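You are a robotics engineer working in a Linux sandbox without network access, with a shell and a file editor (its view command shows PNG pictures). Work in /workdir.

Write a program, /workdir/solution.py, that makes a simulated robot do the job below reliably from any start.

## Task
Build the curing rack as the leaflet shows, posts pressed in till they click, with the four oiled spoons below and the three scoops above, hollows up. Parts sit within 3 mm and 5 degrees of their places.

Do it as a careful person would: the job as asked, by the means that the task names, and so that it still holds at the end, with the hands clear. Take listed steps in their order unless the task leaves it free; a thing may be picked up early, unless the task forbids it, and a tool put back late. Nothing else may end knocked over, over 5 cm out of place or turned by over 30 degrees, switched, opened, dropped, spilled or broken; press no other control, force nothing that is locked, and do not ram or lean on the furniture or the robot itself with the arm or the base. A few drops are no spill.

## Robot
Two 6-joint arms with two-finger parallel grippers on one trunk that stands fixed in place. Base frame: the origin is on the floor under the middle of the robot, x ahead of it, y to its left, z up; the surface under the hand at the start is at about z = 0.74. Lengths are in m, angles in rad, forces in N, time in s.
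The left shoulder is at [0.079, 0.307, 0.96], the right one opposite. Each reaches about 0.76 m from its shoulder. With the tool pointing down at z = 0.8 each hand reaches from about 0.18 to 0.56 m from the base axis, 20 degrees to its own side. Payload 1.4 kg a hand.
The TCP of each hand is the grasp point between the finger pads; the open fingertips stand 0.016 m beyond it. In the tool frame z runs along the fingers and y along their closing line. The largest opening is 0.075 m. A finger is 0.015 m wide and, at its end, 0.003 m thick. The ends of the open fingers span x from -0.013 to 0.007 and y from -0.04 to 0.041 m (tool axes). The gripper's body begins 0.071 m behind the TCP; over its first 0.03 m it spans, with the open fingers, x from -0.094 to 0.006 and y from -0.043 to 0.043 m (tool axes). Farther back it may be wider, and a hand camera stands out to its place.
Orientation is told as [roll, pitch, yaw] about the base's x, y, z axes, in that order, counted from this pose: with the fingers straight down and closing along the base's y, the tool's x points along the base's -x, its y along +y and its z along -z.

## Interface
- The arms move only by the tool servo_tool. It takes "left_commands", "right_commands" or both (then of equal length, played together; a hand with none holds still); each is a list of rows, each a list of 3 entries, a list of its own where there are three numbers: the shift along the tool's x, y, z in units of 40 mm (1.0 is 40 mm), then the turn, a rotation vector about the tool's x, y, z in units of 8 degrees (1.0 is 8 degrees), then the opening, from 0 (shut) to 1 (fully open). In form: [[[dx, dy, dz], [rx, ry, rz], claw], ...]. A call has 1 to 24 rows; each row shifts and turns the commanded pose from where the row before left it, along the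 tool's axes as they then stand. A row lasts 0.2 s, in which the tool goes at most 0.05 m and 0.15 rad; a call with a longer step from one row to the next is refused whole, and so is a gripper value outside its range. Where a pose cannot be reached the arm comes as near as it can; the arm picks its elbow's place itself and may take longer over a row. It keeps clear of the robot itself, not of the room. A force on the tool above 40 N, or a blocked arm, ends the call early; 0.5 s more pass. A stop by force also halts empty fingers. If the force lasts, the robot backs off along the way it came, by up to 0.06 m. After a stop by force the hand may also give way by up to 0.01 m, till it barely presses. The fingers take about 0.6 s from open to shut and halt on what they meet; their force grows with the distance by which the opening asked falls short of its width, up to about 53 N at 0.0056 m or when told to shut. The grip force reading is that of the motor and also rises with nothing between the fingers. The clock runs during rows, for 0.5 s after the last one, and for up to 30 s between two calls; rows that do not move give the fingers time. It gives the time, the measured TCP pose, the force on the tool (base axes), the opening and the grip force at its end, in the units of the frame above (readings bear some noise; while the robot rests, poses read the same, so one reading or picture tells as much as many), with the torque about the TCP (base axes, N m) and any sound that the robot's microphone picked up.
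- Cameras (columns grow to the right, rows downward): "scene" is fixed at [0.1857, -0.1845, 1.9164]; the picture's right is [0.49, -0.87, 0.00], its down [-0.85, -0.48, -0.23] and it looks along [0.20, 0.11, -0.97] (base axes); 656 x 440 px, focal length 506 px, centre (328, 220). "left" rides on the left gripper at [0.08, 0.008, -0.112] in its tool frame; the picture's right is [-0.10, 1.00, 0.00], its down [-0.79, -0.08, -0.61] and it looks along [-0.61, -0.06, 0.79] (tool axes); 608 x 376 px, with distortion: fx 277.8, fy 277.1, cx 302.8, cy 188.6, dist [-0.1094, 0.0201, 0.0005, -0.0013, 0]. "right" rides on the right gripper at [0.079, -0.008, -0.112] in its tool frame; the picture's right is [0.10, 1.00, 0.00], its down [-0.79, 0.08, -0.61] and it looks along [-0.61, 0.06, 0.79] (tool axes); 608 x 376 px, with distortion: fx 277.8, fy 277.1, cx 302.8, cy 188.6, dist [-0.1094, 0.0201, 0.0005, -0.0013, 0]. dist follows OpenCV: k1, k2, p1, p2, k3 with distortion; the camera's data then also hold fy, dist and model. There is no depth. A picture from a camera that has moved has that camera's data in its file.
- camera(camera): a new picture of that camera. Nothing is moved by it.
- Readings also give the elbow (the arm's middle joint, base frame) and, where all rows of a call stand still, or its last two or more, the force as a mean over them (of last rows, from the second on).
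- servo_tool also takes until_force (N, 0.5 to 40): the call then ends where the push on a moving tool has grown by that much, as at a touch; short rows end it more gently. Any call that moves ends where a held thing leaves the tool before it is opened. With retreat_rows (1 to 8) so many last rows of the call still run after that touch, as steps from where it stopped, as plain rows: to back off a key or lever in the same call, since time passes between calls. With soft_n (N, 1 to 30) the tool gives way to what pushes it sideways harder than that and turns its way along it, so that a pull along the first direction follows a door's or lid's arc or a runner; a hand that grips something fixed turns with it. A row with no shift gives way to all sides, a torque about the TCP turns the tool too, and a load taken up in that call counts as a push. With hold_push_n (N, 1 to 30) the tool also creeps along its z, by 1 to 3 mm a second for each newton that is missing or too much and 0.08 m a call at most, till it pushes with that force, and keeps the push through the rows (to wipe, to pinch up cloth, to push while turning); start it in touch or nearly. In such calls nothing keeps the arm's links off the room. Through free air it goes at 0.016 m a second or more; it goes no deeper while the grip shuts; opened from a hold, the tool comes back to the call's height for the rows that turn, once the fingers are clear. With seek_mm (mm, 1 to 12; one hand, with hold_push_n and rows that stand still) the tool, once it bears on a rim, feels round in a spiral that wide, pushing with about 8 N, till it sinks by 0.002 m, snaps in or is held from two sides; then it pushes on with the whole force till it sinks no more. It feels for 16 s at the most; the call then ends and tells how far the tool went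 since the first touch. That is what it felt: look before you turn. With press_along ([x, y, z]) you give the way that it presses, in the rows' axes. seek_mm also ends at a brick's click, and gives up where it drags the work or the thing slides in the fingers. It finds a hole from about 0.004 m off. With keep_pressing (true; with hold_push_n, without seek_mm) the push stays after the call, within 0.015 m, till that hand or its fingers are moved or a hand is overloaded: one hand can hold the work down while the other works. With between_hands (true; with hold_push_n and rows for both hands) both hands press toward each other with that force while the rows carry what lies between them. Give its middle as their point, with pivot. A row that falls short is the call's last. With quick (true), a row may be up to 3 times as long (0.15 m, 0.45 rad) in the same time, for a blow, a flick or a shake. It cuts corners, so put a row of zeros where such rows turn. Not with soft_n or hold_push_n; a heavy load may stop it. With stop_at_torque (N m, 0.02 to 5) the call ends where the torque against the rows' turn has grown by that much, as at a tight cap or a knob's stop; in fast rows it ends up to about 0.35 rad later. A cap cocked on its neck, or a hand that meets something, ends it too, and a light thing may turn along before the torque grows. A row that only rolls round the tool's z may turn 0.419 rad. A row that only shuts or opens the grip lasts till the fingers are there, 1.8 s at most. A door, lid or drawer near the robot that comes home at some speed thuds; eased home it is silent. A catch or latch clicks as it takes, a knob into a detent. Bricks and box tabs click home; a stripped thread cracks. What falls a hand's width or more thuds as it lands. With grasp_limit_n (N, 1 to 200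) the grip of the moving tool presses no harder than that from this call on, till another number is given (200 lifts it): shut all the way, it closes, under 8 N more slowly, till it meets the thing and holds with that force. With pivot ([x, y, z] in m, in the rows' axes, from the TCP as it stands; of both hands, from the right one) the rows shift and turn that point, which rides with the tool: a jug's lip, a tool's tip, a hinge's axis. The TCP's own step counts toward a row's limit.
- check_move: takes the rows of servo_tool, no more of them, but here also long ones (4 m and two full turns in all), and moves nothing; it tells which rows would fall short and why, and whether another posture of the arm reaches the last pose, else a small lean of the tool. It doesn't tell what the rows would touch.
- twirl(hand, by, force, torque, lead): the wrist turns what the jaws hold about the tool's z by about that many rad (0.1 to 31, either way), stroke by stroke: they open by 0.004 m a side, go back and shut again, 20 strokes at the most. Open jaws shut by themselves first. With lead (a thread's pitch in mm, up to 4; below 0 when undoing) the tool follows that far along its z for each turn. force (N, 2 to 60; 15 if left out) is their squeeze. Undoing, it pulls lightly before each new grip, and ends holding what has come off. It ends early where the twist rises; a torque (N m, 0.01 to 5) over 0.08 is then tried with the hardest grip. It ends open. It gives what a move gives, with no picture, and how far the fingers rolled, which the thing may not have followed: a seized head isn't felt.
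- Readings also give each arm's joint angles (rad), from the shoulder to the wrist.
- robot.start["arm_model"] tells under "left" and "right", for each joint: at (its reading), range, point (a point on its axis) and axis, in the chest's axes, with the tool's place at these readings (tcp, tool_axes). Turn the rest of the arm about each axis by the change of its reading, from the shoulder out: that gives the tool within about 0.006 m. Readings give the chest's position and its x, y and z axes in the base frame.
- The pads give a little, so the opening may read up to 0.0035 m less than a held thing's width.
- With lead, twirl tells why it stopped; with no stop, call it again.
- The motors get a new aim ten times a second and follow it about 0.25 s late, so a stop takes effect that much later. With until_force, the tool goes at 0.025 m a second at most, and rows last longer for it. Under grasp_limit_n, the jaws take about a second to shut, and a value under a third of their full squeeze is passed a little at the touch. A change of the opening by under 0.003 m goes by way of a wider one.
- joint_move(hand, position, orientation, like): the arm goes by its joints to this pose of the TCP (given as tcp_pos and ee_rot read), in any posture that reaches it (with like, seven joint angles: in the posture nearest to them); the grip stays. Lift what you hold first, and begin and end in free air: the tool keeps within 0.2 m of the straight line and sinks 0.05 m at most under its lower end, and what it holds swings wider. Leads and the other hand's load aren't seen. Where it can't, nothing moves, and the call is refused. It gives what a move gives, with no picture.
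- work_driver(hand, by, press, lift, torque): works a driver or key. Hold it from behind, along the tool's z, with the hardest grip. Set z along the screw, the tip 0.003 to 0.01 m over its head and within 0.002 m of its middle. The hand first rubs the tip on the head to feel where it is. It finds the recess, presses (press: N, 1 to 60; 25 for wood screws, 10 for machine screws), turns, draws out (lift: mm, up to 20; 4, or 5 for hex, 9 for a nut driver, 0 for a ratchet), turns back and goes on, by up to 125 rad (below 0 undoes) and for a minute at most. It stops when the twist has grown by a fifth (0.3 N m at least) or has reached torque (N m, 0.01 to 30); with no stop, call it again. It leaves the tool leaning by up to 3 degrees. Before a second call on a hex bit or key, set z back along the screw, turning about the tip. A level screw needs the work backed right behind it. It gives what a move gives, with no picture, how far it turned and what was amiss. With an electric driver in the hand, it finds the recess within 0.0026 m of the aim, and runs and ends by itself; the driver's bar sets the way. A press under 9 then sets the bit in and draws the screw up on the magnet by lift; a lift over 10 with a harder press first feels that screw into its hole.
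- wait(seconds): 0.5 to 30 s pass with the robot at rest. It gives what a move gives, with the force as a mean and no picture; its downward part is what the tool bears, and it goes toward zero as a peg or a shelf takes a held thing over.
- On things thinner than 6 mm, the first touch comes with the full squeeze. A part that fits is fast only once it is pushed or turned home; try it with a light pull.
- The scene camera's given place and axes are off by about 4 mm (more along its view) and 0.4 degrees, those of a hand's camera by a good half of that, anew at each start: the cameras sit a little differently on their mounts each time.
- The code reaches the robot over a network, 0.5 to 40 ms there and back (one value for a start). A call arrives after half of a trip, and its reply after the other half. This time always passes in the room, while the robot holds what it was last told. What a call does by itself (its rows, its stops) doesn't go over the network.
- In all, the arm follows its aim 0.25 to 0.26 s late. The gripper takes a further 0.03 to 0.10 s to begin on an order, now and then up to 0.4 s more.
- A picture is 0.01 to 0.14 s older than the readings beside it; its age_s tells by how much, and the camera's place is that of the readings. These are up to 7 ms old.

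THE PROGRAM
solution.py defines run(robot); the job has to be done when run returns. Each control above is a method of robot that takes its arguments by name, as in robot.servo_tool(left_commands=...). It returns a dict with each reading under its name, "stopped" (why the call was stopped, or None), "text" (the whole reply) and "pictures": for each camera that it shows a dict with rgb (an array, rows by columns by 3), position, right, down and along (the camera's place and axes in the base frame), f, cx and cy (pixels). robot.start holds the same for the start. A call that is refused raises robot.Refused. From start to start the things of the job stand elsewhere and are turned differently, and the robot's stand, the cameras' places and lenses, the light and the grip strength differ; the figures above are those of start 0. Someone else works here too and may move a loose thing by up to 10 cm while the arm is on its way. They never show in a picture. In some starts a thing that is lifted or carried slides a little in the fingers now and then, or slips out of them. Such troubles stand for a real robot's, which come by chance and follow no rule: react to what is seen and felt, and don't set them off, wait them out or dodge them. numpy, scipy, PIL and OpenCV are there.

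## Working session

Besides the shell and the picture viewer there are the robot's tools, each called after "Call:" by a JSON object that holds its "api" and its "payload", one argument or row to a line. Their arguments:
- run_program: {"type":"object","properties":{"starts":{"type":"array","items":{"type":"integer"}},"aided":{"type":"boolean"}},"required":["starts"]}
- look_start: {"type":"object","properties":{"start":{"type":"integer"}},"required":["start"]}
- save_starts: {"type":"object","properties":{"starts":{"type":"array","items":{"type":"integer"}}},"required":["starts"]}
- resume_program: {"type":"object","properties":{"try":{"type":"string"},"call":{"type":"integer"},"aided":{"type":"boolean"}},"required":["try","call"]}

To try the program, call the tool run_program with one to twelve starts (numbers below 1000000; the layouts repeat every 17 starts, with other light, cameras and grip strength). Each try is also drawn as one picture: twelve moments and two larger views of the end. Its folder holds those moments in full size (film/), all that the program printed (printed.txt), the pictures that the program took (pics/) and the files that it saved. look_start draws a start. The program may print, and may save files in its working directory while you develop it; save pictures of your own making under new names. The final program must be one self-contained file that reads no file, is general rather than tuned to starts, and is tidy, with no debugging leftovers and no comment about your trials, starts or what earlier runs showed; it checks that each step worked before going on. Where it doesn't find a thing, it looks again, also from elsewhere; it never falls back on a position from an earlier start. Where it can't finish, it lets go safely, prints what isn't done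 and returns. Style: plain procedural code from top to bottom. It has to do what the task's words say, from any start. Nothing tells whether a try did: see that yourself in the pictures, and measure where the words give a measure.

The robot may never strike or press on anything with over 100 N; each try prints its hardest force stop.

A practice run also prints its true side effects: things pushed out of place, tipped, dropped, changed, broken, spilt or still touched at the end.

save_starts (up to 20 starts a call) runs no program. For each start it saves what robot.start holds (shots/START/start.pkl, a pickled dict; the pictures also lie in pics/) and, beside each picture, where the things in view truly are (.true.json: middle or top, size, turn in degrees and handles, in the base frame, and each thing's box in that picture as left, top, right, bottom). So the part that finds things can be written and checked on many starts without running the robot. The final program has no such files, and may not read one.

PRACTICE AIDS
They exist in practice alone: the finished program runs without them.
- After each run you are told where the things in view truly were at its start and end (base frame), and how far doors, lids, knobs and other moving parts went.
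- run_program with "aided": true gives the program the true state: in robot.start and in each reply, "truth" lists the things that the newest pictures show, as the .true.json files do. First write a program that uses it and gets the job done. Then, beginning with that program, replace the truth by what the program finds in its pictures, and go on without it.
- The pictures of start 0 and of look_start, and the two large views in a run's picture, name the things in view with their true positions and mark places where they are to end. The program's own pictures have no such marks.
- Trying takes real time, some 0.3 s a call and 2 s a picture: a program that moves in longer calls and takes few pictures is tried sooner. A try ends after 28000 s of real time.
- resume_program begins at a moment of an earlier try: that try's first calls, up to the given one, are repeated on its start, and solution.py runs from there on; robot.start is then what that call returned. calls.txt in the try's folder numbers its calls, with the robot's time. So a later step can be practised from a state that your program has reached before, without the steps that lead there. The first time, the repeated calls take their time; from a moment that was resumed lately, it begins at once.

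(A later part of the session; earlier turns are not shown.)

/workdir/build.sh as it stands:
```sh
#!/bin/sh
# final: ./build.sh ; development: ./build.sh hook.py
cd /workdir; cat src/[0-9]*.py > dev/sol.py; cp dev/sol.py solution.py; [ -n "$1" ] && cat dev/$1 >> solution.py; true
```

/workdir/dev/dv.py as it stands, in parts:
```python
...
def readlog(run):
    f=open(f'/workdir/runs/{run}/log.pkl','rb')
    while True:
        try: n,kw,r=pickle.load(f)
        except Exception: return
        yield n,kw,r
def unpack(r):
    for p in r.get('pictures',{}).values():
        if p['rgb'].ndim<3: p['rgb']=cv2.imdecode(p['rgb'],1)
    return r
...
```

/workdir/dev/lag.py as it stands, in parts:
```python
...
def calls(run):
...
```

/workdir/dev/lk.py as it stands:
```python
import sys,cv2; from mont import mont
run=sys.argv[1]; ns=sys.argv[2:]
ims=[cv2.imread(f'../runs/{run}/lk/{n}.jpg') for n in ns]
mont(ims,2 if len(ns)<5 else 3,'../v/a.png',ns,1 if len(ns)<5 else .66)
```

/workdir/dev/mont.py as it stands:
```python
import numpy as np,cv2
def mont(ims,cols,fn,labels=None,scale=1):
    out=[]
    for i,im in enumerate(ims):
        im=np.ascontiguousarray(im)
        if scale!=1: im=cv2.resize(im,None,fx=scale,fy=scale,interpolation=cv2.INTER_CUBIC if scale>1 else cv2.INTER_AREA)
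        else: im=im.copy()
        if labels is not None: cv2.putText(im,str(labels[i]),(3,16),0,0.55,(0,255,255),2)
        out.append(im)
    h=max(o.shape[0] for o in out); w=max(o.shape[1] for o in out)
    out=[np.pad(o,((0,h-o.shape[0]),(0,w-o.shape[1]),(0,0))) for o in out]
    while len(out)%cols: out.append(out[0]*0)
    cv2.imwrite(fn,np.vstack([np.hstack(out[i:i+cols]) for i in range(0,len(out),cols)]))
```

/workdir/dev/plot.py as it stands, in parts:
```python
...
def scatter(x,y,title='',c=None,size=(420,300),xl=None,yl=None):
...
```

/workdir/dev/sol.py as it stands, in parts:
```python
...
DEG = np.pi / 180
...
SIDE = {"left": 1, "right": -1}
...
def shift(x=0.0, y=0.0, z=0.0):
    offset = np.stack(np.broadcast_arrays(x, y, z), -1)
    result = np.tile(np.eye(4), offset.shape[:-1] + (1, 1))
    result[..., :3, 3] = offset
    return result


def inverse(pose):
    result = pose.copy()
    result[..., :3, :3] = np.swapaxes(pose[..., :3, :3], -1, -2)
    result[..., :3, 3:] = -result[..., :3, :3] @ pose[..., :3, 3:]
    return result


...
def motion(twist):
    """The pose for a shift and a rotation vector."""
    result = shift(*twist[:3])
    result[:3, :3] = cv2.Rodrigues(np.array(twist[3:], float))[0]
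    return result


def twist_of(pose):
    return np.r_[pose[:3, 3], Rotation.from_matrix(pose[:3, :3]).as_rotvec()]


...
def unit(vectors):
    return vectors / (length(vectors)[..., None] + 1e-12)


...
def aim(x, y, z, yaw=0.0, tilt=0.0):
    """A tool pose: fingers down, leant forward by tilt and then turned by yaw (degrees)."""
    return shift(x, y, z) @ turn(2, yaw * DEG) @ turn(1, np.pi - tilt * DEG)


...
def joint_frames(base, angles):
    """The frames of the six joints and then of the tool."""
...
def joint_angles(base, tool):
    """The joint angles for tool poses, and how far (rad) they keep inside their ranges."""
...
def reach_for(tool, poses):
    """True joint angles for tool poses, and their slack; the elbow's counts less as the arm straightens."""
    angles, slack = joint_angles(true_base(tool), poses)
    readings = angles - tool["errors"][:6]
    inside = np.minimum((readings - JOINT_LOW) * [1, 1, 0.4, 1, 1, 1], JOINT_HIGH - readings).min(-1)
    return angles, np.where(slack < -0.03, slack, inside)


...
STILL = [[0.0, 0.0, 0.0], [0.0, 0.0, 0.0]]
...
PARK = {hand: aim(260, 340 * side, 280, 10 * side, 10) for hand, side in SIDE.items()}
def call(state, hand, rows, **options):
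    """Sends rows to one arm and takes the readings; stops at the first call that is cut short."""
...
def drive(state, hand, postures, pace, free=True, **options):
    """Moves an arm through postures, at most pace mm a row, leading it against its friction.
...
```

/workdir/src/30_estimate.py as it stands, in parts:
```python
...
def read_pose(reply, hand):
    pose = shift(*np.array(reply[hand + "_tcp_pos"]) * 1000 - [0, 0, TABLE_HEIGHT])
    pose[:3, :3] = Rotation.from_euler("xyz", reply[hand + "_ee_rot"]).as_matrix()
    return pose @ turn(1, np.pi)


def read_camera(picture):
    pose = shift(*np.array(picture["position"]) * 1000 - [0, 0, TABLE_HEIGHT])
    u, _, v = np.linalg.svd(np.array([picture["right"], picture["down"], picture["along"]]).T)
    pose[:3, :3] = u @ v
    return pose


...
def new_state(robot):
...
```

View /workdir/v/a.png

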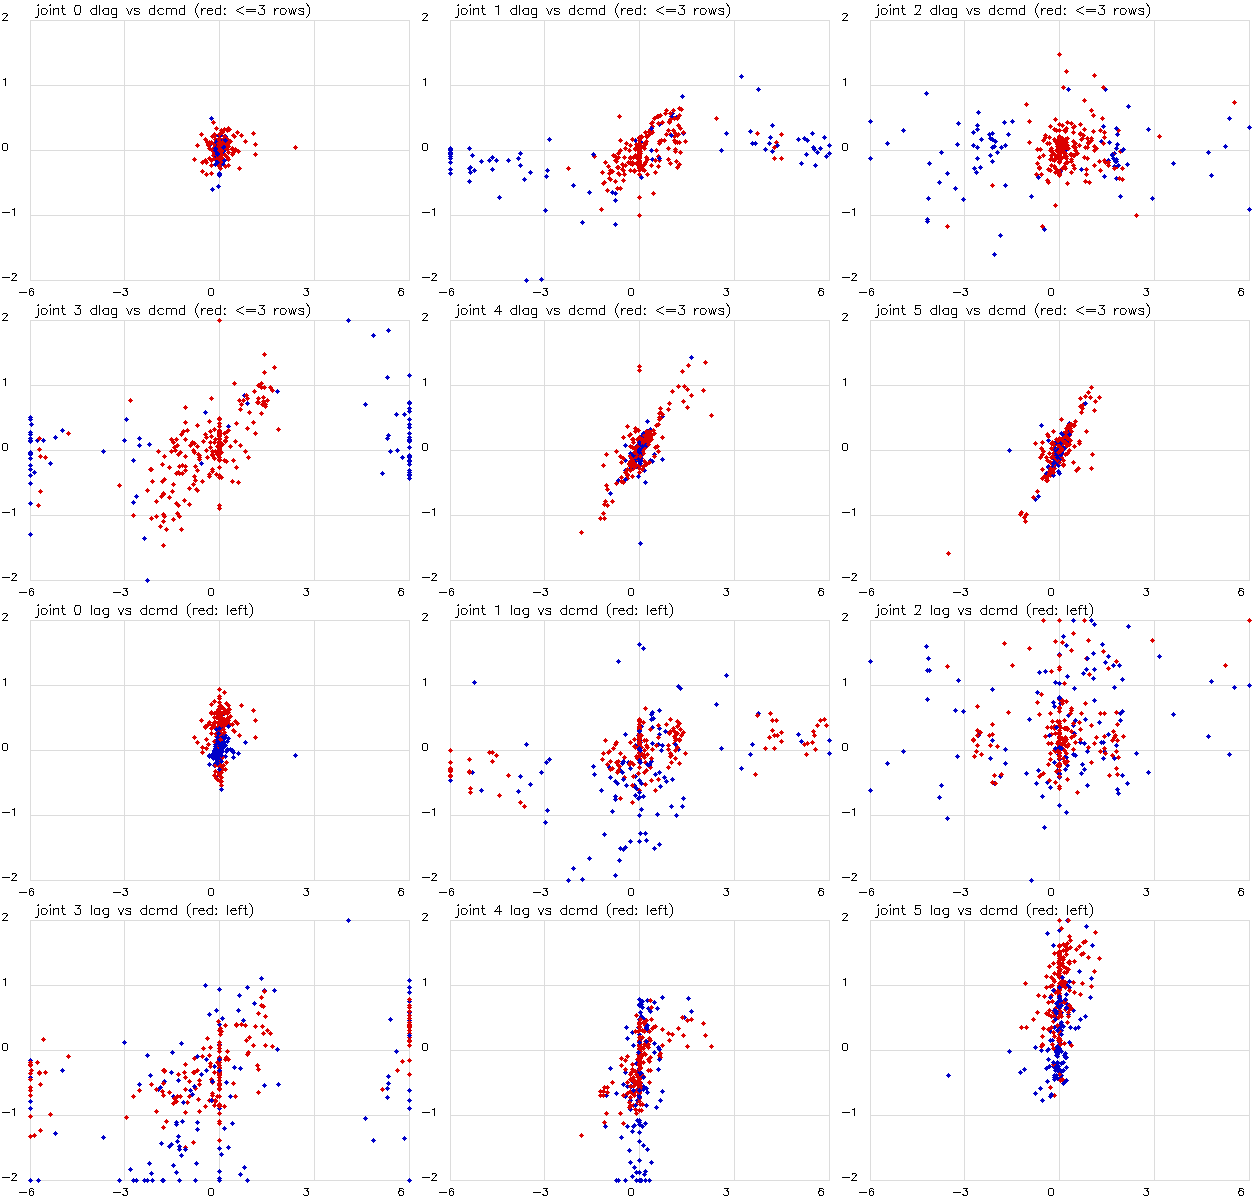

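```bash
cd /workdir/dev; cat > t.py <<'E'
from lag import *; from plot import *
D=[c for c in calls('008_start1')]
ims=[]
for h in SIDE:
    R=[]
    for c in D:
        if c['h']!=h: continue
        C=joint_frames(c['base'],c['qc'][-1])[-1]; P=read_pose(c['r'],h)
        R.append(np.r_[c['i'],C[:3,3]-P[:3,3],Rotation.from_matrix(C[:3,:3]@P[:3,:3].T).as_rotvec()/DEG,bool(c['r']['stopped'])])
    R=np.array(R)
    for j in range(6): ims.append(scatter(R[:,0],R[:,1+j],f'{h} {"xyzabc"[j]}',R[:,7],yl=(-10,10) if j<3 else (-3,3),size=(420,220)))
mont(ims,3,'../v/a.png')
for c in D:
    if abs(c['qc'][-1]-c['qc'][0]).max()<1e-6 and c['i']<420: 
        P=read_pose(c['r'],c['h']); P0=joint_frames(c['base'],c['q0'])[-1]; print(c['i'],c['h'],len(c['qc'])-1,P[:3,3]-P0[:3,3],(c['q']-c['q0'])/DEG)
E
python3 t.py
```

```text
43 right 2 [ 0.1  0.5 -0.1] [ 0.1  -0.03  0.15 -0.24  0.04 -0.01]
65 right 2 [ -4.5  -3.9 -11.3] [-0.01  1.01 -0.03  0.9  -0.06 -0.  ]
76 right 2 [-0.2 -0.2  0.1] [-0.06 -0.07  0.07 -0.06 -0.04 -0.05]
105 right 2 [ 4.5 10.2  4.5] [-0.01 -0.04 -0.01 -2.67 -1.22  0.06]
116 right 2 [ 0.8  1.  -0.6] [ 0.13  0.26 -0.3   0.17 -0.11 -0.05]
144 right 2 [ 0.2 -0.2 -0. ] [ 0.01  0.08 -0.14  0.11  0.12  0.01]
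154 right 2 [-0.2  0.1 -0.2] [ 0.   -0.02  0.08 -0.06  0.    0.  ]
176 right 2 [-0.3  0.2 -0.6] [-0.02  0.12 -0.04  0.03 -0.19 -0.08]
186 right 2 [-0.1  0.3 -0.4] [ 0.1   0.05  0.11 -0.25  0.07  0.03]
198 right 2 [ 0.4 -0.4  0.3] [-0.06  0.02 -0.11  0.11 -0.01 -0.06]
209 right 2 [ 0.2 -0.5  0.1] [-0.04  0.03 -0.09  0.06  0.05 -0.04]
221 right 2 [1.7 0.8 0.6] [ 0.03  0.73 -1.47  0.86  0.29  0.02]
233 left 2 [-0.   0.  -0.3] [-0.02  0.37 -0.4   0.42 -0.01  0.09]
234 left 2 [ 0.6  0.1 -0.2] [ 0.02  0.04 -0.03 -0.13  0.    0.02]
243 left 2 [-0.1  0.1 -0.4] [ 0.08 -0.01  0.12 -0.21  0.08 -0.04]
244 left 2 [ 0.5 -0.2 -1. ] [-0.11  0.28 -0.15 -0.02 -0.03  0.07]
253 left 2 [-0.1  0.2 -0.6] [-0.    0.31 -0.3   0.26 -0.08  0.  ]
254 left 2 [-0.2  0.2  0.3] [-0.01 -0.08  0.04  0.   -0.11 -0.01]
263 left 2 [ 0.1 -0.2 -0.5] [-0.05  0.03  0.11 -0.2  -0.04 -0.11]
264 left 2 [-0.6 -0.5 -0.8] [-0.01 -0.08  0.38 -0.41  0.04  0.1 ]
273 left 2 [ 0.2 -0.3 -0.5] [-0.07  0.21 -0.18  0.15  0.01  0.1 ]
274 left 2 [-0.1  0.2  0.4] [ 0.04 -0.15  0.11 -0.09 -0.03 -0.08]
283 left 2 [ 0.2 -0.4 -0.3] [-0.15  0.01  0.14 -0.29 -0.08  0.01]
284 left 2 [-0.1 -0.5 -0.3] [-0.13  0.1  -0.04  0.05 -0.07 -0.11]
293 left 2 [ 0.2 -0.1  0. ] [-0.    0.03 -0.05  0.02  0.02 -0.11]
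294 left 2 [-0.5 -1.  -0.7] [-0.24 -0.04  0.36 -0.46 -0.09 -0.02]
303 left 2 [-0.3  0.8 -0.5] [ 0.25  0.11  0.03 -0.08  0.1  -0.03]
304 left 2 [ 0.8 -0.1 -0. ] [-0.02  0.13 -0.19  0.05 -0.01 -0.02]
314 left 2 [-0.   0.1  0.4] [ 0.17  0.   -0.21  0.39  0.24  0.05]
315 left 2 [ 0.   0.1 -0. ] [-0.05 -0.07  0.12 -0.18 -0.13 -0.05]
325 left 2 [ 0.5 -0.4  0. ] [-0.08 -0.05  0.12 -0.3   0.02  0.03]
326 left 2 [0.8 0.3 0.1] [ 0.   -0.02  0.05 -0.26 -0.08  0.05]
336 left 2 [ 0.2 -0.2  0.2] [-0.05 -0.03 -0.04  0.08  0.02  0.06]
337 left 2 [-0.9  0.1 -0.1] [ 0.07 -0.08  0.14 -0.    0.01  0.07]
346 left 2 [-0.   0.1 -0.5] [-0.09  0.21 -0.12  0.05 -0.2  -0.12]
347 left 2 [0.3 0.3 0.1] [ 0.01  0.03 -0.08  0.04 -0.03  0.07]
357 left 2 [0.3 0.1 0.1] [-0.07  0.01 -0.05  0.01 -0.11 -0.01]
358 left 2 [ 0.1 -0.4 -0.1] [ 0.13  0.04 -0.02  0.01  0.35  0.02]
367 left 2 [ 0.3 -0.4 -0.4] [-0.13  0.19 -0.13  0.05 -0.03 -0.  ]
368 left 2 [-1.   0.3 -0.1] [ 0.15 -0.19  0.33 -0.25  0.04  0.02]
377 left 2 [-0.1 -0.3 -0.4] [-0.04  0.    0.18 -0.29  0.03  0.01]
378 left 2 [0.1 0.3 0.2] [ 0.02 -0.03 -0.04  0.05 -0.05  0.02]
387 left 2 [-1.1  0.1 -0.6] [ 0.11 -0.1   0.39 -0.4   0.01 -0.07]
388 left 2 [-0.5 -0.2 -0.3] [-0.01 -0.02  0.15 -0.12 -0.   -0.01]
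398 left 2 [-0.4  0.6 -0.2] [ 0.17 -0.06  0.18 -0.24 -0.03 -0.18]
399 left 2 [0.5 0.  0. ] [-0.02  0.05 -0.06 -0.04  0.04  0.09]
409 left 2 [0.5 0.5 0.1] [ 0.05 -0.06  0.1  -0.27  0.01  0.19]
410 left 2 [ 0.4  0.2 -0. ] [ 0.02  0.08 -0.1   0.03  0.01  0.02]
419 left 2 [ 0.5  0.4 -0. ] [ 0.02  0.1  -0.13  0.02 -0.01  0.13]
```

View /workdir/v/a.png

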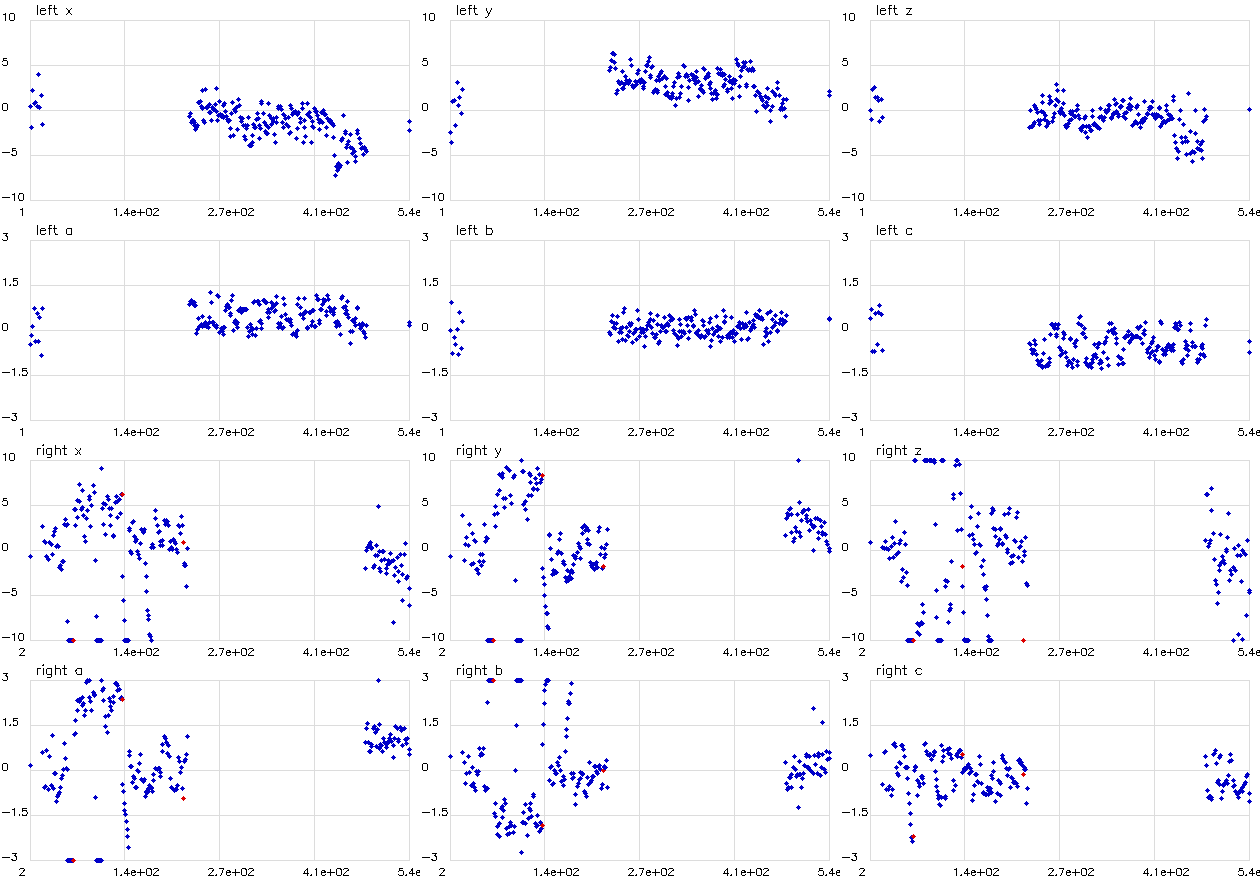

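```bash
cd /workdir/dev; cat > t.py <<'E'
from dv import *
A=[];B=[];Z=[];last={}
for i,(n,kw,r) in enumerate(readlog('008_start1')):
    if n=='start': st=new_state(types.SimpleNamespace(start=unpack(r))); continue
    if n=='servo_tool':
        for h in SIDE:
            T=st['tools'][h]; q=joint_angles(T['base'],read_pose(r,h))[0]; j=np.array(r[h+'_joint angles'])[[0,1,3,4,5,6]]
            rows=kw.get(h+'_commands')
            if rows: A.append(np.r_[h=='left',j,q])
            if rows and not np.any([x[:2] for x in rows]) and i>225: Z.append(np.r_[j-last[h][0],q-last[h][1]])
            if not rows and 230<i<236: print('idle',r[h+'_tcp_pos'],r[h+'_ee_rot'],r[h+'_joint angles'])
            last[h]=(j,q,read_pose(r,h))
    else:
        h=kw['camera']; T=st['tools'][h]; P=read_camera(r['pictures'][h])@inverse(T['mount']); t=twist_of(inverse(last[h][2])@P); B.append(np.r_[t[:3],t[3:]/DEG,(joint_angles(T['base'],P)[0]-last[h][1])/DEG])
        if i==51: print({k:v for k,v in r['pictures'][h].items() if k!='rgb'})
A=np.array(A); np.set_printoptions(precision=3)
for s in (0,1):
    a=A[A[:,0]==s]
    for k in range(6):
        p=np.polyfit(a[:,1+k],a[:,7+k],1); print(s,k,p,(a[:,7+k]-np.polyval(p,a[:,1+k])).std()/DEG)
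print('zero calls joint',np.array(Z)[:,:6].std(0)/DEG,'ik',np.array(Z)[:,6:].std(0)/DEG)
print('cam vs tcp',np.mean(B,0),np.std(B,0))
E
python3 t.py
```

```text
idle [0.2498, -0.3387, 1.0186] [-0.007, -0.124, -0.204] [-0.197, -0.23, 0.0, 1.861, 1.388, 1.578, 0.009]
idle [0.2498, -0.3387, 1.0186] [-0.007, -0.124, -0.206] [-0.197, -0.23, 0.0, 1.861, 1.388, 1.578, 0.009]
idle [0.2498, -0.3387, 1.0186] [-0.007, -0.124, -0.206] [-0.197, -0.23, 0.0, 1.861, 1.388, 1.578, 0.009]
idle [0.2498, -0.3387, 1.0186] [-0.007, -0.124, -0.206] [-0.197, -0.23, 0.0, 1.861, 1.388, 1.578, 0.009]
0 0 [1. 0.] 0.036950963494173795
0 1 [ 1.    -0.001] 0.06261878364012365
0 2 [1.    0.001] 0.10277820456681432
0 3 [ 1.    -0.001] 0.08568092927018581
0 4 [ 0.999 -1.569] 0.05226125343741892
0 5 [1. 0.] 0.054620602898965497
1 0 [-1.001  0.   ] 0.04464890775953
1 1 [ 1. -0.] 0.04909733516479143
1 2 [0.999 0.002] 0.06675835471097281
1 3 [ 0.999 -0.   ] 0.06810213973055541
1 4 [-1.001  1.572] 0.04946150150653511
1 5 [-1.  0.] 0.056119480332578006
zero calls joint [0.107 0.13  0.153 0.323 0.206 0.059] ik [0.101 0.121 0.167 0.351 0.207 0.074]
cam vs tcp [-0.143  0.097  0.026  0.015  0.006  0.036 -0.022 -0.016  0.047 -0.036 -0.01   0.014] [0.427 0.266 0.191 0.06  0.061 0.037 0.054 0.175 0.29  0.179 0.055 0.066]
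```

```bash
cd /workdir/dev; cat > t.py <<'E'
from dv import *
np.set_printoptions(precision=3)
def jr(r,h):
    j=np.array(r[h+'_joint angles'])[[0,1,3,4,5,6]]; s=-SIDE[h]
    return np.array([s*j[0],j[1],j[2],j[3],s*(j[4]-np.pi/2),s*j[5]])
for run in ('008_start1','007_start44'):
  R=[]
  for i,(n,kw,r) in enumerate(readlog(run)):
    if n=='start': st=new_state(types.SimpleNamespace(start=unpack(r))); continue
    if n=='servo_tool': last=r
    else:
        h=kw['camera']; T=st['tools'][h]; P=read_camera(r['pictures'][h])@inverse(T['mount']); J=joint_frames(T['base'],jr(last,h))[-1]; Q=read_pose(last,h)
        R.append([h=='left']+[x for a,b in ((P,Q),(P,J),(Q,J)) for x in np.r_[a[:3,3]-b[:3,3],twist_of(inverse(b)@a)[3:]/DEG]])
        if i in(51,55): print({k:v for k,v in r['pictures'][h].items() if k!='rgb'})
  R=np.array(R)
  for s in (0,1):
    a=R[R[:,0]==s,1:].reshape(-1,3,6); print(run,s,len(a)); print(np.median(a,0)); print(1.48*np.median(abs(a-np.median(a,0)),0))
E
python3 t.py
```

```text
008_start1 0 65
[[-0.218 -0.069 -0.021  0.024  0.018  0.034]
 [-0.351  0.024  0.026  0.02   0.009  0.026]
 [-0.103  0.062  0.015  0.003 -0.007 -0.015]]
[[0.199 0.153 0.186 0.061 0.063 0.043]
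 [0.225 0.363 0.402 0.067 0.073 0.064]
 [0.283 0.301 0.309 0.058 0.064 0.056]]
008_start1 1 60
[[ 0.191 -0.092 -0.096 -0.018 -0.023  0.045]
 [-0.018 -0.06  -0.052 -0.002 -0.022  0.049]
 [-0.168  0.066 -0.012  0.003  0.019  0.001]]
[[0.222 0.256 0.243 0.054 0.052 0.034]
 [0.409 0.265 0.26  0.049 0.076 0.049]
 [0.315 0.25  0.171 0.065 0.065 0.063]]
007_start44 0 8
[[ 0.38   0.21  -0.08   0.051  0.048  0.048]
 [ 0.298  0.123  0.014 -0.006  0.061  0.028]
 [-0.042  0.031 -0.119 -0.057 -0.001 -0.05 ]]
[[0.184 0.144 0.15  0.023 0.023 0.056]
 [0.172 0.466 0.305 0.053 0.059 0.049]
 [0.191 0.359 0.328 0.061 0.043 0.025]]
007_start44 1 8
[[ 0.645  0.049  0.197  0.062 -0.081 -0.   ]
 [ 0.641  0.125 -0.07   0.03  -0.075 -0.027]
 [-0.032 -0.002 -0.22  -0.025 -0.003  0.006]]
[[0.545 0.735 0.243 0.074 0.031 0.037]
 [0.483 0.769 0.135 0.036 0.05  0.028]
 [0.137 0.144 0.139 0.079 0.059 0.059]]
```

```bash
cd /workdir; cat dev/hook.py > dev/hook_x.py; cat >> dev/hook_x.py <<'E'
def _run(robot):
    state = new_state(robot); h='right'; T=state['tools'][h]
    drive(state,'left',[reach_for(state['tools']['left'],PARK['left'])[0]],45)
    for pose in (aim(480,97,200,45,40), aim(380,-200,170,0,5), aim(520,-120,170,20,15)):
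        drive(state,h,[reach_for(T,pose)[0]],30)
        def go(ps,still=1):
            rows=[]
            for p in ps:
                s=twist_of(inverse(T['command'])@p); T['command']=p; rows.append([list(s[:3]/40),list(s[3:]/(8*DEG)),1.0])
            call(state,h,rows+[STILL+[1.0]]*still)
        for i in range(4): go([],1)
        robot.wait(seconds=1); robot.wait(seconds=2)
        rad=unit(np.r_[pose[:2,3]-[60,-300],0]); lat=np.cross([0,0,1],rad)
        for d,n in (([0,0,-2],10),([0,0,2],10),(-1.5*rad,8),(1.5*rad,8),(lat,8),(-lat,8)):
            for i in range(n): go([shift(*d)@T['command']])
            robot.wait(seconds=1)
        for rep in range(3):
            for sg in (-1,1):
                go([shift(z=sg*3*k)@T['command'] for k in range(1,8)]); robot.wait(seconds=1)
        for rep in range(3):
            for sg in (-1,1):
                go([shift(z=sg*21)@T['command']]); robot.wait(seconds=1)
E
./build.sh hook_x.py
```

```text
(no output)
```

Call:
{"api": "run_program", "payload": {
  "starts": [3],
  "aided": true
}}

```text
start 3: the program ran to its end; ended at 319 s after 268 calls; force stops 0; side effects: none; picture: runs/009_start3/film.png
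truly, at the start (base frame, m): drip board middle [0.43, -0.017, 0.749], turned 83.0 degrees; spacer middle [0.239, 0.021, 0.753], turned -51.0 degrees; spacer middle [0.254, -0.062, 0.753], turned 50.0 degrees; spacer middle [0.276, -0.13, 0.753], turned -121.0 degrees; spacer middle [0.3, 0.109, 0.753], turned 4.0 degrees; spoon handle comb middle [0.34, -0.313, 0.751], turned -3.0 degrees; spoon bowl comb middle [0.38, -0.195, 0.751], turned 0.0 degrees; oiled spoon middle [0.338, 0.468, 0.751], turned 58.0 degrees; oiled spoon middle [0.318, 0.352, 0.76], turned 0.0 degrees; oiled spoon middle [0.318, 0.283, 0.76], turned 0.0 degrees; oiled spoon middle [0.319, 0.214, 0.76], turned 0.0 degrees; scoop handle comb middle [0.398, -0.251, 0.751], turned 0.0 degrees; scoop bowl comb middle [0.341, -0.361, 0.751], turned 2.0 degrees; oiled scoop middle [0.53, 0.516, 0.75], turned -12.0 degrees; oiled scoop middle [0.503, 0.355, 0.764], turned 4.0 degrees; oiled scoop middle [0.508, 0.264, 0.764], turned 4.0 degrees
truly, at the end (base frame, m): drip board middle [0.43, -0.017, 0.749], turned 83.0 degrees; spacer middle [0.239, 0.021, 0.753], turned -51.0 degrees; spacer middle [0.254, -0.062, 0.753], turned 50.0 degrees; spacer middle [0.276, -0.13, 0.753], turned -121.0 degrees; spacer middle [0.3, 0.109, 0.753], turned 4.0 degrees; spoon handle comb middle [0.34, -0.313, 0.751], turned -3.0 degrees; spoon bowl comb middle [0.38, -0.195, 0.751], turned 0.0 degrees; oiled spoon middle [0.338, 0.468, 0.751], turned 58.0 degrees; oiled spoon middle [0.318, 0.352, 0.76], turned 0.0 degrees; oiled spoon middle [0.318, 0.283, 0.76], turned 0.0 degrees; oiled spoon middle [0.319, 0.214, 0.76], turned 0.0 degrees; scoop handle comb middle [0.398, -0.251, 0.751], turned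 0.0 degrees; scoop bowl comb middle [0.341, -0.361, 0.751], turned 2.0 degrees; oiled scoop middle [0.53, 0.516, 0.75], turned -12.0 degrees; oiled scoop middle [0.503, 0.355, 0.764], turned 4.0 degrees; oiled scoop middle [0.508, 0.264, 0.764], turned 4.0 degrees
cpu 4 calls 268 looks 0
```

```bash
cd /workdir/dev; cat > t.py <<'E'
from dv import *; from plot import *
def jr(r,h):
    j=np.array(r[h+'_joint angles'])[[0,1,3,4,5,6]]; s=-SIDE[h]
    return np.array([s*j[0],j[1],j[2],j[3],s*(j[4]-np.pi/2),s*j[5]])
h='right'; R=[]
for i,(n,kw,r) in enumerate(readlog('009_start3')):
    if n=='start': st=new_state(types.SimpleNamespace(start=unpack(r))); C=read_pose(r,h); base=st['tools'][h]['base']; continue
    for d,w,c in kw.get(h+'_commands',[]): C=C@motion(np.r_[np.array(d)*40,np.array(w)*8*DEG])
    qc=joint_angles(base,C)[0]; q=(jr(r,h)+joint_angles(base,read_pose(r,h))[0])/2
    R.append(np.r_[i,n=='wait',qc/DEG,(qc-q)/DEG,C[:3,3]-read_pose(r,h)[:3,3]])
R=np.array(R); ims=[]
for a,b in ((3,91),(92,179),(180,268)):
    S=R[(R[:,0]>=a)&(R[:,0]<=b)]; print(S[0,2:8])
    for j in (0,1,2,3):
        im=scatter(np.r_[S[:,0],S[:,0]],np.r_[S[:,8+j],(S[:,2+j]-S[0,2+j])/8],f'joint {j} lag (red: after wait; green: cmd/8)',np.r_[S[:,1],S[:,1]*0+2],yl=(-1.2,1.2),size=(460,330)); ims.append(im)
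mont(ims,4,'../v/a.png')
E
python3 t.py
```

```text
[43.23 44.2  57.93 36.38 -1.62 -1.86]
[15.87 19.46 95.32 59.86  1.74 16.4 ]
[21.42 50.45 45.57 68.25 -0.12  0.9 ]
```

View /workdir/v/a.png

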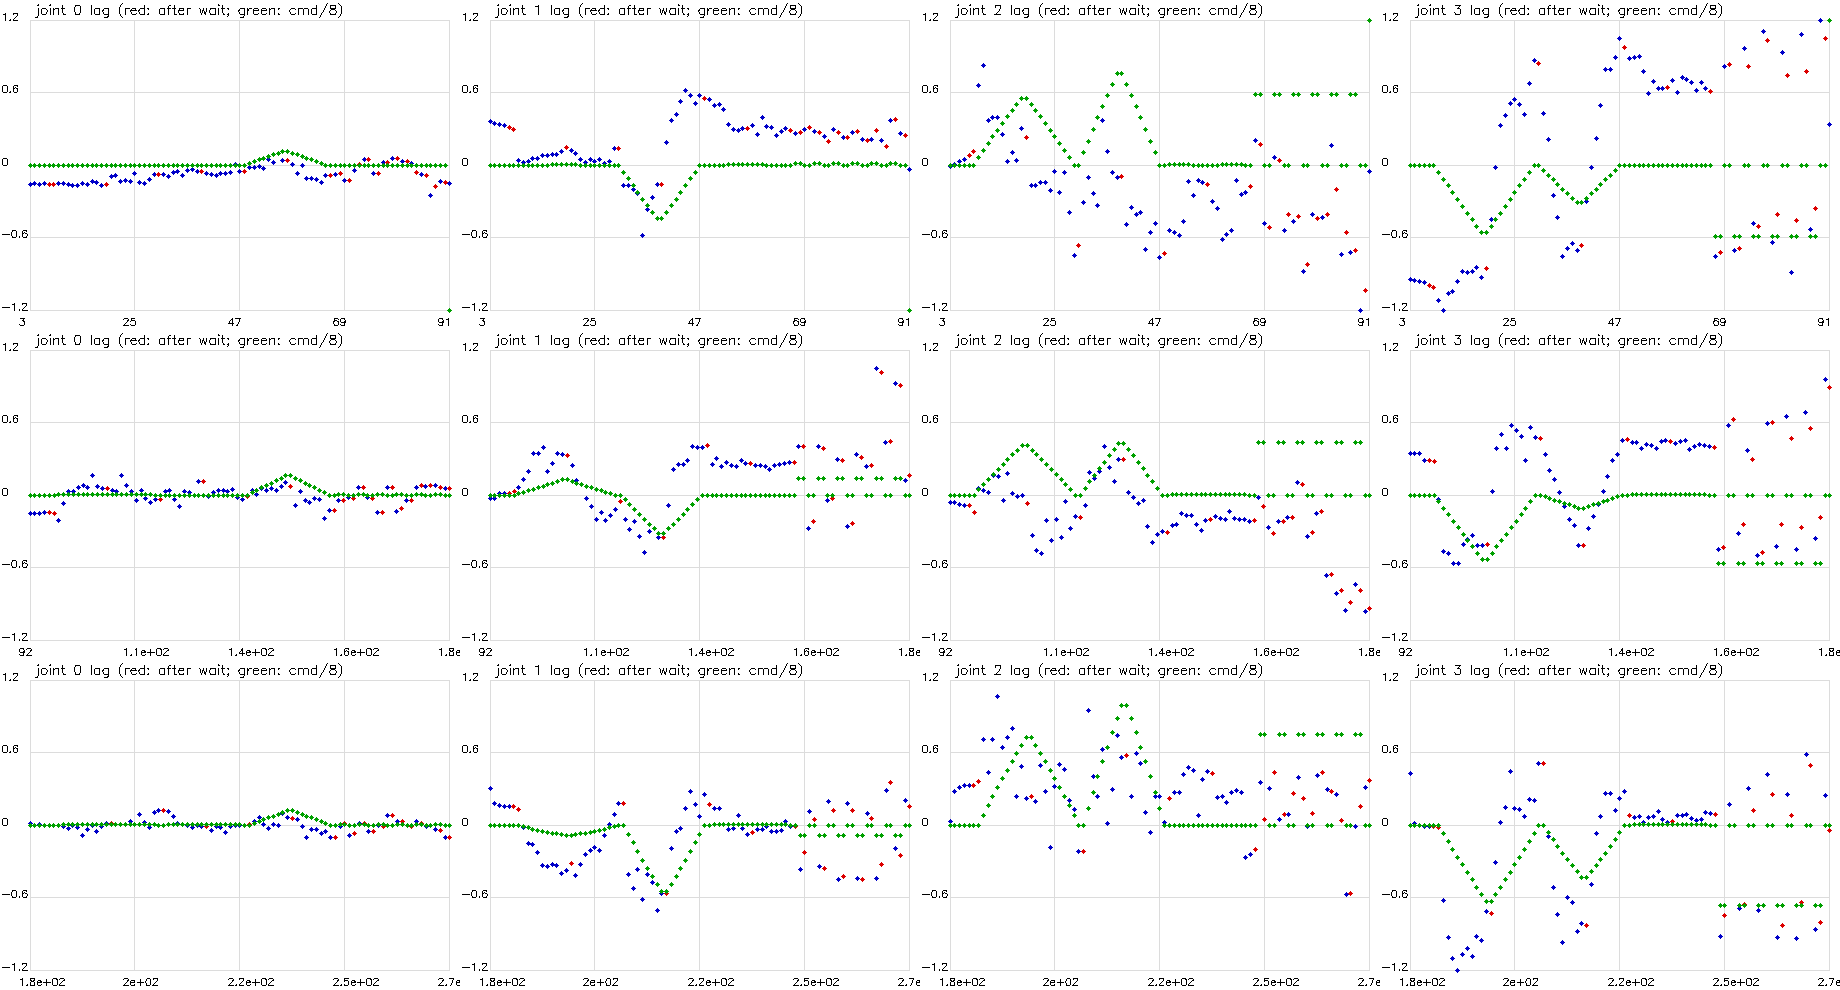

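```bash
cd /workdir/runs; sed -n '126,215p' 008_start1/trace.txt | cut -c1-150; grep -n -E "PLAN|pick|put|FORGET|claw 0" 008_start1/trace.txt | sed -n '26,200p' | cut -c1-130 | awk 'NR<8 || NR>58'; cd ../dev; python3 lk.py 008_start1 119 130 147 165 180 195
```

```text
[157 260s]   look right tool [ 0.7 -0.   0.4  0.1  0.2  0. ] post [0. 0. 0. 0. 0. 0.]
[157 260s]  pick True
[159 266s]   travel right [ 410.7 -101.7  116. ] True err [-1.2 -0.3  0.5]
[160 266s]   look right tool [-0.6 -0.9 -0.6  0.2 -0.1  0.3] post [-0.9  0.7  0.6  0.8  0.3  0.1] board [ 0.  -0.   0.1 -0.   0.  -0. ]
[161 268s]     slide [ 410.9 -101.2  109.5] err [-0.9  0.7  1.4] [-0.2  0.  -0.3] F [ 0.7 -0.2  3.4]
[162 268s]   look right tool [ 0.2  0.3 -0.3 -0.1  0.  -0. ] post [-0.  0.  0.  0.  0.  0.] board [ 0. -0.  0. -0. -0. -0.]
[163 270s]     slide [ 410.9 -101.2  104.6] err [ 0.2  0.9 -0.7] [-0.1  0.1 -0.2] F [ 0.1 -0.2  1.7]
[164 272s]     slide [ 410.9 -101.2   91.6] err [-0.4 -0.2 -0. ] [ 0.1 -0.  -0.1] F [-0.1 -0.7  7. ]
[165 272s]     slide [ 410.9 -101.2   88.6] err [-0.6 -0.1  1.5] [ 0.1  0.1 -0.1] F [-0.8 -0.9 10.2]
[166 273s]     press [-0.4  0.2 -1.  -0.   0.   0.1] F [ 1.7  2.  12.9]
[167 274s]    TEXT heard: snap
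[167 274s]     press [-0.6  0.5 -4.  -0.1  0.   0.1] F [ 0.2 -0.9 11.8]
[168 275s]     press [-0.8  0.8 -5.3  0.1  0.2  0.1] F [-0.3 -1.3 12.5]
[169 276s]     press [-1.2 -0.6 -6.2  0.1  0.3 -0.1] F [-3.2 -1.5 16.6]
[170 277s]     press [-1.7  0.6 -6.5  0.   0.3  0. ] F [ 2.3  0.7 22.3]
[171 278s]     press [-3.5  0.9 -7.8  0.1  0.7  0.1] F [-0.5 -1.  23.6]
[172 279s]     press [-4.6  0.3 -8.9  0.1  1.2 -0.1] F [ 1.5 -0.2 27.5]
[173 280s]     press [ -6.4   0.1 -12.2   0.1   1.3  -0.1] F [-0.9 -0.8 26.9]
[174 281s]     press [ -6.8   0.5 -13.    0.1   1.4   0. ] F [ 1.7  0.3 30.8]
[175 283s]     press [ 0.8 -0.3 -3.3 -0.1 -0.1  0. ] F [ 2.8  2.2 -3.1]
[176 285s]     claw 19.7 -> 19.6
[177 286s]     slide [ 410.7 -101.    89. ] err [ 0.8 -0.7 -2.9] [0.  0.  0.3] F [-2.6 -1.4 -1.5]
[178 288s]     slide [ 410.7 -101.   133.9] err [ 0.   0.  -3.8] [ 0.1  0.3 -0.1] F [ 0.6  0.2 -3.4]
[179 288s]   look right tool [ 0.2  0.4  0.6 -0.   0.1  0. ] post [-0.3  0.3  0.3 -0.4  0.6  0.1]
[179 288s]  put True
[179 288s] PLAN spoon bowl comb [ 0. 39. 18.] right at [ 315.3 -180.6   18.8] tilt 20 pinch [-40.   0.   9.] w 22.0 cost 2.4 direct 
[181 292s]   travel right [ 315.3 -180.6   52.5] True err [ 0.8 -0.3  0.5]
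[182 292s]   look right tool [ 0.5  0.6 -0.5 -0.1  0.1 -0.1] spoon bowl comb [-0.   0.2 -0.1 -0.   0.   0. ]
[183 294s]     slide [ 315.3 -180.8   47.4] err [ 0.8 -0.6  0.8] [ 0.  -0.3  0.3] F [0.8 0.3 3.1]
[184 296s]     slide [ 315.3 -180.8   18.7] err [ 0.3 -1.1 -0.7] [ 0.  -0.1  0.3] F [-1.4  0.2  3.6]
[185 296s]   look right tool [-0.1 -0.2 -0.2  0.  -0.  -0. ] spoon bowl comb [-0.  0.  0. -0. -0.  0.]
[186 298s]     claw 0 -> 21.3
[187 298s]     slide [ 315.6 -181.7   20.9] err [ 1.   0.2 -0.8] [-0.3 -0.4  0.1] F [ 4.3  1.7 -4.3]
[188 300s]     slide [ 315.6 -181.7   52.1] err [ 1.5 -1.  -0.3] [-0.  -0.1  0.3] F [ 0.   0.8 -5.6]
[189 300s]   look right tool [ 0.9 -0.2  0.2  0.   0.2 -0. ] spoon bowl comb [ 0.1 -0.1  0.3  0.3  0.3  0.5]
[189 300s]  pick True
[191 308s]   travel right [490.1 -23.7 137.9] True err [-0.1 -0.4 -0.2]
[192 308s]   look right tool [-1.4  0.8  0.3 -0.  -0.1 -0.1] spoon bowl comb [-0.  -0.1 -0.2 -0.2 -0.   0. ] board [ 0.1  0.2 -0.   0.  -0.   0.1]
[193 310s]     slide [490.4 -23.8 132.1] err [-1.9 -0.5 -1.6] [-0.4  0.2  0.1] F [ 8.4  5.7 -0.1]
[194 310s]   look right tool [ 0.2  0.3  0.7 -0.   0.1 -0. ] spoon bowl comb [-0.  -0.  -0.  -0.1  0.  -0. ] board [ 0.1  0.1  0.  -0.  -0.   0. ]
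[195 311s]     slide [490.5 -23.9 127.2] err [-0.2 -0.1  1.6] [-0.2  0.1  0. ] F [-9.5 -4.1 -1.5]
[196 313s]     slide [490.5 -23.9 114.2] err [-0.3 -0.3  0.3] [-0.1 -0.1 -0. ] F [3.7 3.3 0.8]
[197 318s]     slide [490.5 -23.9  36.2] err [-0.5  1.8 -1.2] [ 0.1 -0.3 -0.2] F [5.5 2.7 3. ]
[198 320s]     claw 30.3 -> 30.3
[199 320s]     slide [490.4 -22.5  38.2] err [ 0.2  1.6 -2.9] [ 0.1 -0.2 -0.2] F [-2.4 -0.8 -1.6]
[200 322s]     slide [490.4 -22.5  76.3] err [ 1.   1.7 -1.9] [ 0.4 -0.4 -0.3] F [ 4.7  3.3 -2.5]
[201 322s]   look right tool [ 0.5 -1.  -0.3  0.2  0.1 -0. ] spoon bowl comb [0. 0. 0. 0. 0. 0.]
[201 322s]  put True
[201 322s] PLAN spoon handle comb [  0. -39.  18.] right at [ 459.6 -328.    18.3] tilt 10 pinch [0. 0. 9.] w 22.0 cost 0.3 direct 
[203 330s]   travel right [ 459.6 -328.    52.2] True err [ 0.7  0.2 -0.6]
[204 330s]   look right tool [ 0.2  1.3 -0.3 -0.3  0.  -0.1] spoon handle comb [ 0.1 -0.   0.   0.   0.  -0. ]
[205 331s]     slide [ 459.5 -328.    47.2] err [ 0.   0.1 -0.8] [-0.  -0.  -0.1] F [ 0.1 -0.4  2.3]
[206 333s]     slide [ 459.5 -328.    18.3] err [-1.  -0.5 -1.6] [-0.  -0.  -0.1] F [0.6 0.1 2. ]
[207 333s]   look right tool [-0.1  0.3 -0.2 -0.  -0.   0.1] spoon handle comb [ 0. -0.  0.  0.  0. -0.]
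[208 334s]     slide [ 459.5 -327.9   18.3] err [-1.   0.6 -1.5] [-0.1 -0.   0. ] F [-5.1  1.4  1.8]
[209 335s]     claw 0 -> 21.7
[210 336s]     slide [ 458.7 -327.8   19.9] err [-0.1 -0.1 -2.4] [ 0.  -0.1  0. ] F [ 8.  -0.6 -2.1]
[211 338s]     slide [ 458.7 -327.8   51.1] err [ 1.   0.5 -2.4] [ 0.1 -0.2 -0.1] F [ 7.1 -1.1 -3.6]
[212 338s]   look right tool [ 0.5 -1.2  0.7  0.1  0.1  0.1] spoon handle comb [-0.4  0.1 -0.1  0.2  0.4  0. ]
[212 338s]  pick True
[214 345s]   travel right [413.3  18.4 137.2] True err [ 1.1  0.5 -1. ]
[215 345s]   look right tool [-0.9  0.8 -0.  -0.1 -0.1 -0.1] spoon handle comb [ 0.1 -0.  -1.1  0.1  0.1  0. ] board [-0.1 -0.1 -0.  -0.  -0.   0.1]
[216 347s]     slide [413.3  18.5 132.2] err [ 1.6  2.2 -0.4] [ 0.1 -0.1 -0.1] F [-9.7 -7.4 -3.5]
[217 347s]   look right tool [-0.3  0.3 -0.3 -0.1 -0.1  0. ] spoon handle comb [ 0.   0.  -0.4  0.1  0.1 -0. ] board [ 0.  0.  0. -0. -0.  0.]
[218 348s]     slide [413.3  18.5 127.7] err [-0.4  0.1 -0.6] [-0.3  0.   0.1] F [2.2 3.5 1.7]
[219 350s]     slide [413.3  18.5 114.7] err [1.  2.2 2. ] [ 0.1 -0.7 -0.2] F [3.7 3.3 5.1]
[220 352s]    STOPPED stopped in row 4 (right hand): the force on the tool changed by as much as was asked; the commanded pose now lies on the row's l
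[220 352s]     slide [413.3  18.5  36.7] err [ 1.   2.5 75.7] [ 0.3 -0.8 -0.3] F [-9.2 -8.3 -2.3]
[221 353s]     claw 30.7 -> 30.6
[222 354s]     slide [416.1  21.9 115.9] err [ 1.1 -1.7 -0.7] [0.1 0.8 0.1] F [-9.2 -8.8 -0.9]
[223 356s]     slide [416.1  21.9 154. ] err [ 1.7 -1.2 -1.8] [0.1 0.8 0. ] F [-6.5 -6.8 -3.7]
[224 356s]   look right tool [ 0.5 -0.8 -0.   0.  -0.   0.1] spoon handle comb [ 0.7  2.2 -1.2 -0.4 -1.8 -0.3]
[224 356s]  put True
[224 356s] PLAN spoon [ 75.  -17.5  32. ] left at [313.4 300.7  30. ] tilt 2 pinch [-1.  0.  6.] w 11.8 cost 3.3  
[226 363s]   travel right [ 260. -340.  280.] True err [-4.2 -1.8  0.2]
[228 367s]   travel left [313.4 300.7  56. ] True err [ 0.3 -0.5 -1.5]
[229 367s]   look left tool [ 0.2 -1.1  0.6  0.1 -0.1  0.1] spoon [ 0.2  0.1  0.1 -0.1  0.   0. ]
[230 369s]     slide [313.6 300.9  51. ] err [ 1.5 -0.8  0. ] [ 0.  -0.4 -0.2] F [ 0.  -0.4  2.9]
[231 370s]     slide [313.6 300.9  30.1] err [ 0.1 -0.7 -0.5] [ 0.  -0.4 -0.2] F [-0.3 -0.9  2.3]
[232 370s]   look left tool [-0.4 -0.2  0.2  0.  -0.1  0. ] spoon [ 0.  -0.   0.1 -0.   0.1  0. ]
[233 372s]     claw 0 -> 18.5
[234 373s]     claw 34.5 -> 34.3
[235 374s]     slide [314.7 300.1  31.9] err [-0.4 -0.5 -1. ] [0.  0.1 0. ] F [-0.6  0.5 -3.4]
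[236 376s]     slide [314.7 300.1  56.3] err [ 1.   0.  -0.1] [-0.   0.1 -0.1] F [ 0.6 -0.1 -3.8]
[236 376s]  pick False
[236 376s] PLAN spoon [ 75.  -17.5  32. ] left at [307.5 479.7  27.1] tilt 4 pinch [11.  0.  6.] w 10.9 cost 3.7  
[238 380s]   travel left [307.5 479.7  59.8] True err [-0.1 -0.6  0.3]
[239 380s]   look left tool [-0.3  0.8 -0.  -0.2  0.  -0.3] spoon [-0.   0.2  0.1  0.1 -0.1  0.1]
[240 382s]     slide [307.6 479.6  54.9] err [-0.3  0.1  0.2] [ 0.   0.3 -0.1] F [-4.7 -2.1  2.1]
[241 383s]     slide [307.6 479.6  27.2] err [-0.4  0.  -0.2] [-0.1 -0.2  0.1] F [-1.  -0.3  2.8]
206:[233 372s]     claw 0 -> 18.5
210:[236 376s]  pick False
211:[236 376s] PLAN spoon [ 75.  -17.5  32. ] left at [307.5 479.7  27.1] tilt 4 pinch [11.  0.  6.] w 10.9 cost 3.7  
217:[243 385s]     claw 0 -> 19.7
221:[246 389s]  pick False
222:[246 389s] PLAN spoon [ 75.  -17.5  32. ] left at [307.7 479.6  27.2] tilt 4 pinch [11.  0.  6.] w 10.9 cost 3.5  
228:[253 397s]     claw 0 -> 19.8
422:[429 612s]     claw 0 -> 18.6
426:[432 616s]  pick False
427:[432 616s] PLAN spacer [-122.   39.   40.] left at [312.    6.3  18.2] tilt 0 pinch [ 0.  0. 14.] w 24.0 cost 0.5 direct 
433:[439 627s]     claw 0 -> 22.3
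437:[442 630s]  pick True
449:[454 648s]  put True
450:[454 648s] PLAN spacer [-122.  -39.   40.] left at [306.6  66.8  18.2] tilt 0 pinch [ 0.  0. 14.] w 24.0 cost 0.3 direct 
456:[461 659s]     claw 0 -> 22.9
460:[464 662s]  pick True
472:[476 679s]  put True
473:[476 679s] PLAN spacer [122.  39.  40.] right at [252.  138.9  19.1] tilt 10 pinch [ 0.  0. 14.] w 24.0 cost 0.6 direct 
481:[486 698s]     claw 0 -> 22.7
485:[489 700s]  pick True
496:[501 719s]   FORGET spacer [ 488.5 -102.7   40.1]
498:[501 719s]  put False
499:[501 719s] PLAN spacer [122.  39.  40.] right at [284.5 -65.4  19. ] tilt 10 pinch [ 0.  0. 14.] w 24.0 cost 0.7 direct 
506:[509 730s]     claw 0 -> 22.7
510:[512 733s]  pick True
536:[538 766s]  put False[ WARN:0@0.053] global loadsave.cpp:275 findDecoder imread_('../runs/008_start1/lk/165.jpg'): can't open/read file: check file path/integrity
[ WARN:0@0.053] global loadsave.cpp:275 findDecoder imread_('../runs/008_start1/lk/180.jpg'): can't open/read file: check file path/integrity
[ WARN:0@0.053] global loadsave.cpp:275 findDecoder imread_('../runs/008_start1/lk/195.jpg'): can't open/read file: check file path/integrity
Traceback (most recent call last):
  File "/workdir/dev/lk.py", line 4, in <module>
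    mont(ims,2 if len(ns)<5 else 3,'../v/a.png',ns,1 if len(ns)<5 else .66)
    ~~~~^^^^^^^^^^^^^^^^^^^^^^^^^^^^^^^^^^^^^^^^^^^^^^^^^^^^^^^^^^^^^^^^^^^
  File "/workdir/dev/mont.py", line 6, in mont
    if scale!=1: im=cv2.resize(im,None,fx=scale,fy=scale,interpolation=cv2.INTER_CUBIC if scale>1 else cv2.INTER_AREA)
                    ~~~~~~~~~~^^^^^^^^^^^^^^^^^^^^^^^^^^^^^^^^^^^^^^^^^^^^^^^^^^^^^^^^^^^^^^^^^^^^^^^^^^^^^^^^^^^^^^^^
cv2.error: OpenCV(4.12.0) :-1: error: (-5:Bad argument) in function 'resize'
> Overload resolution failed:
>  - src data type = object is not supported
>  - Expected Ptr<cv::UMat> for argument 'src'
```

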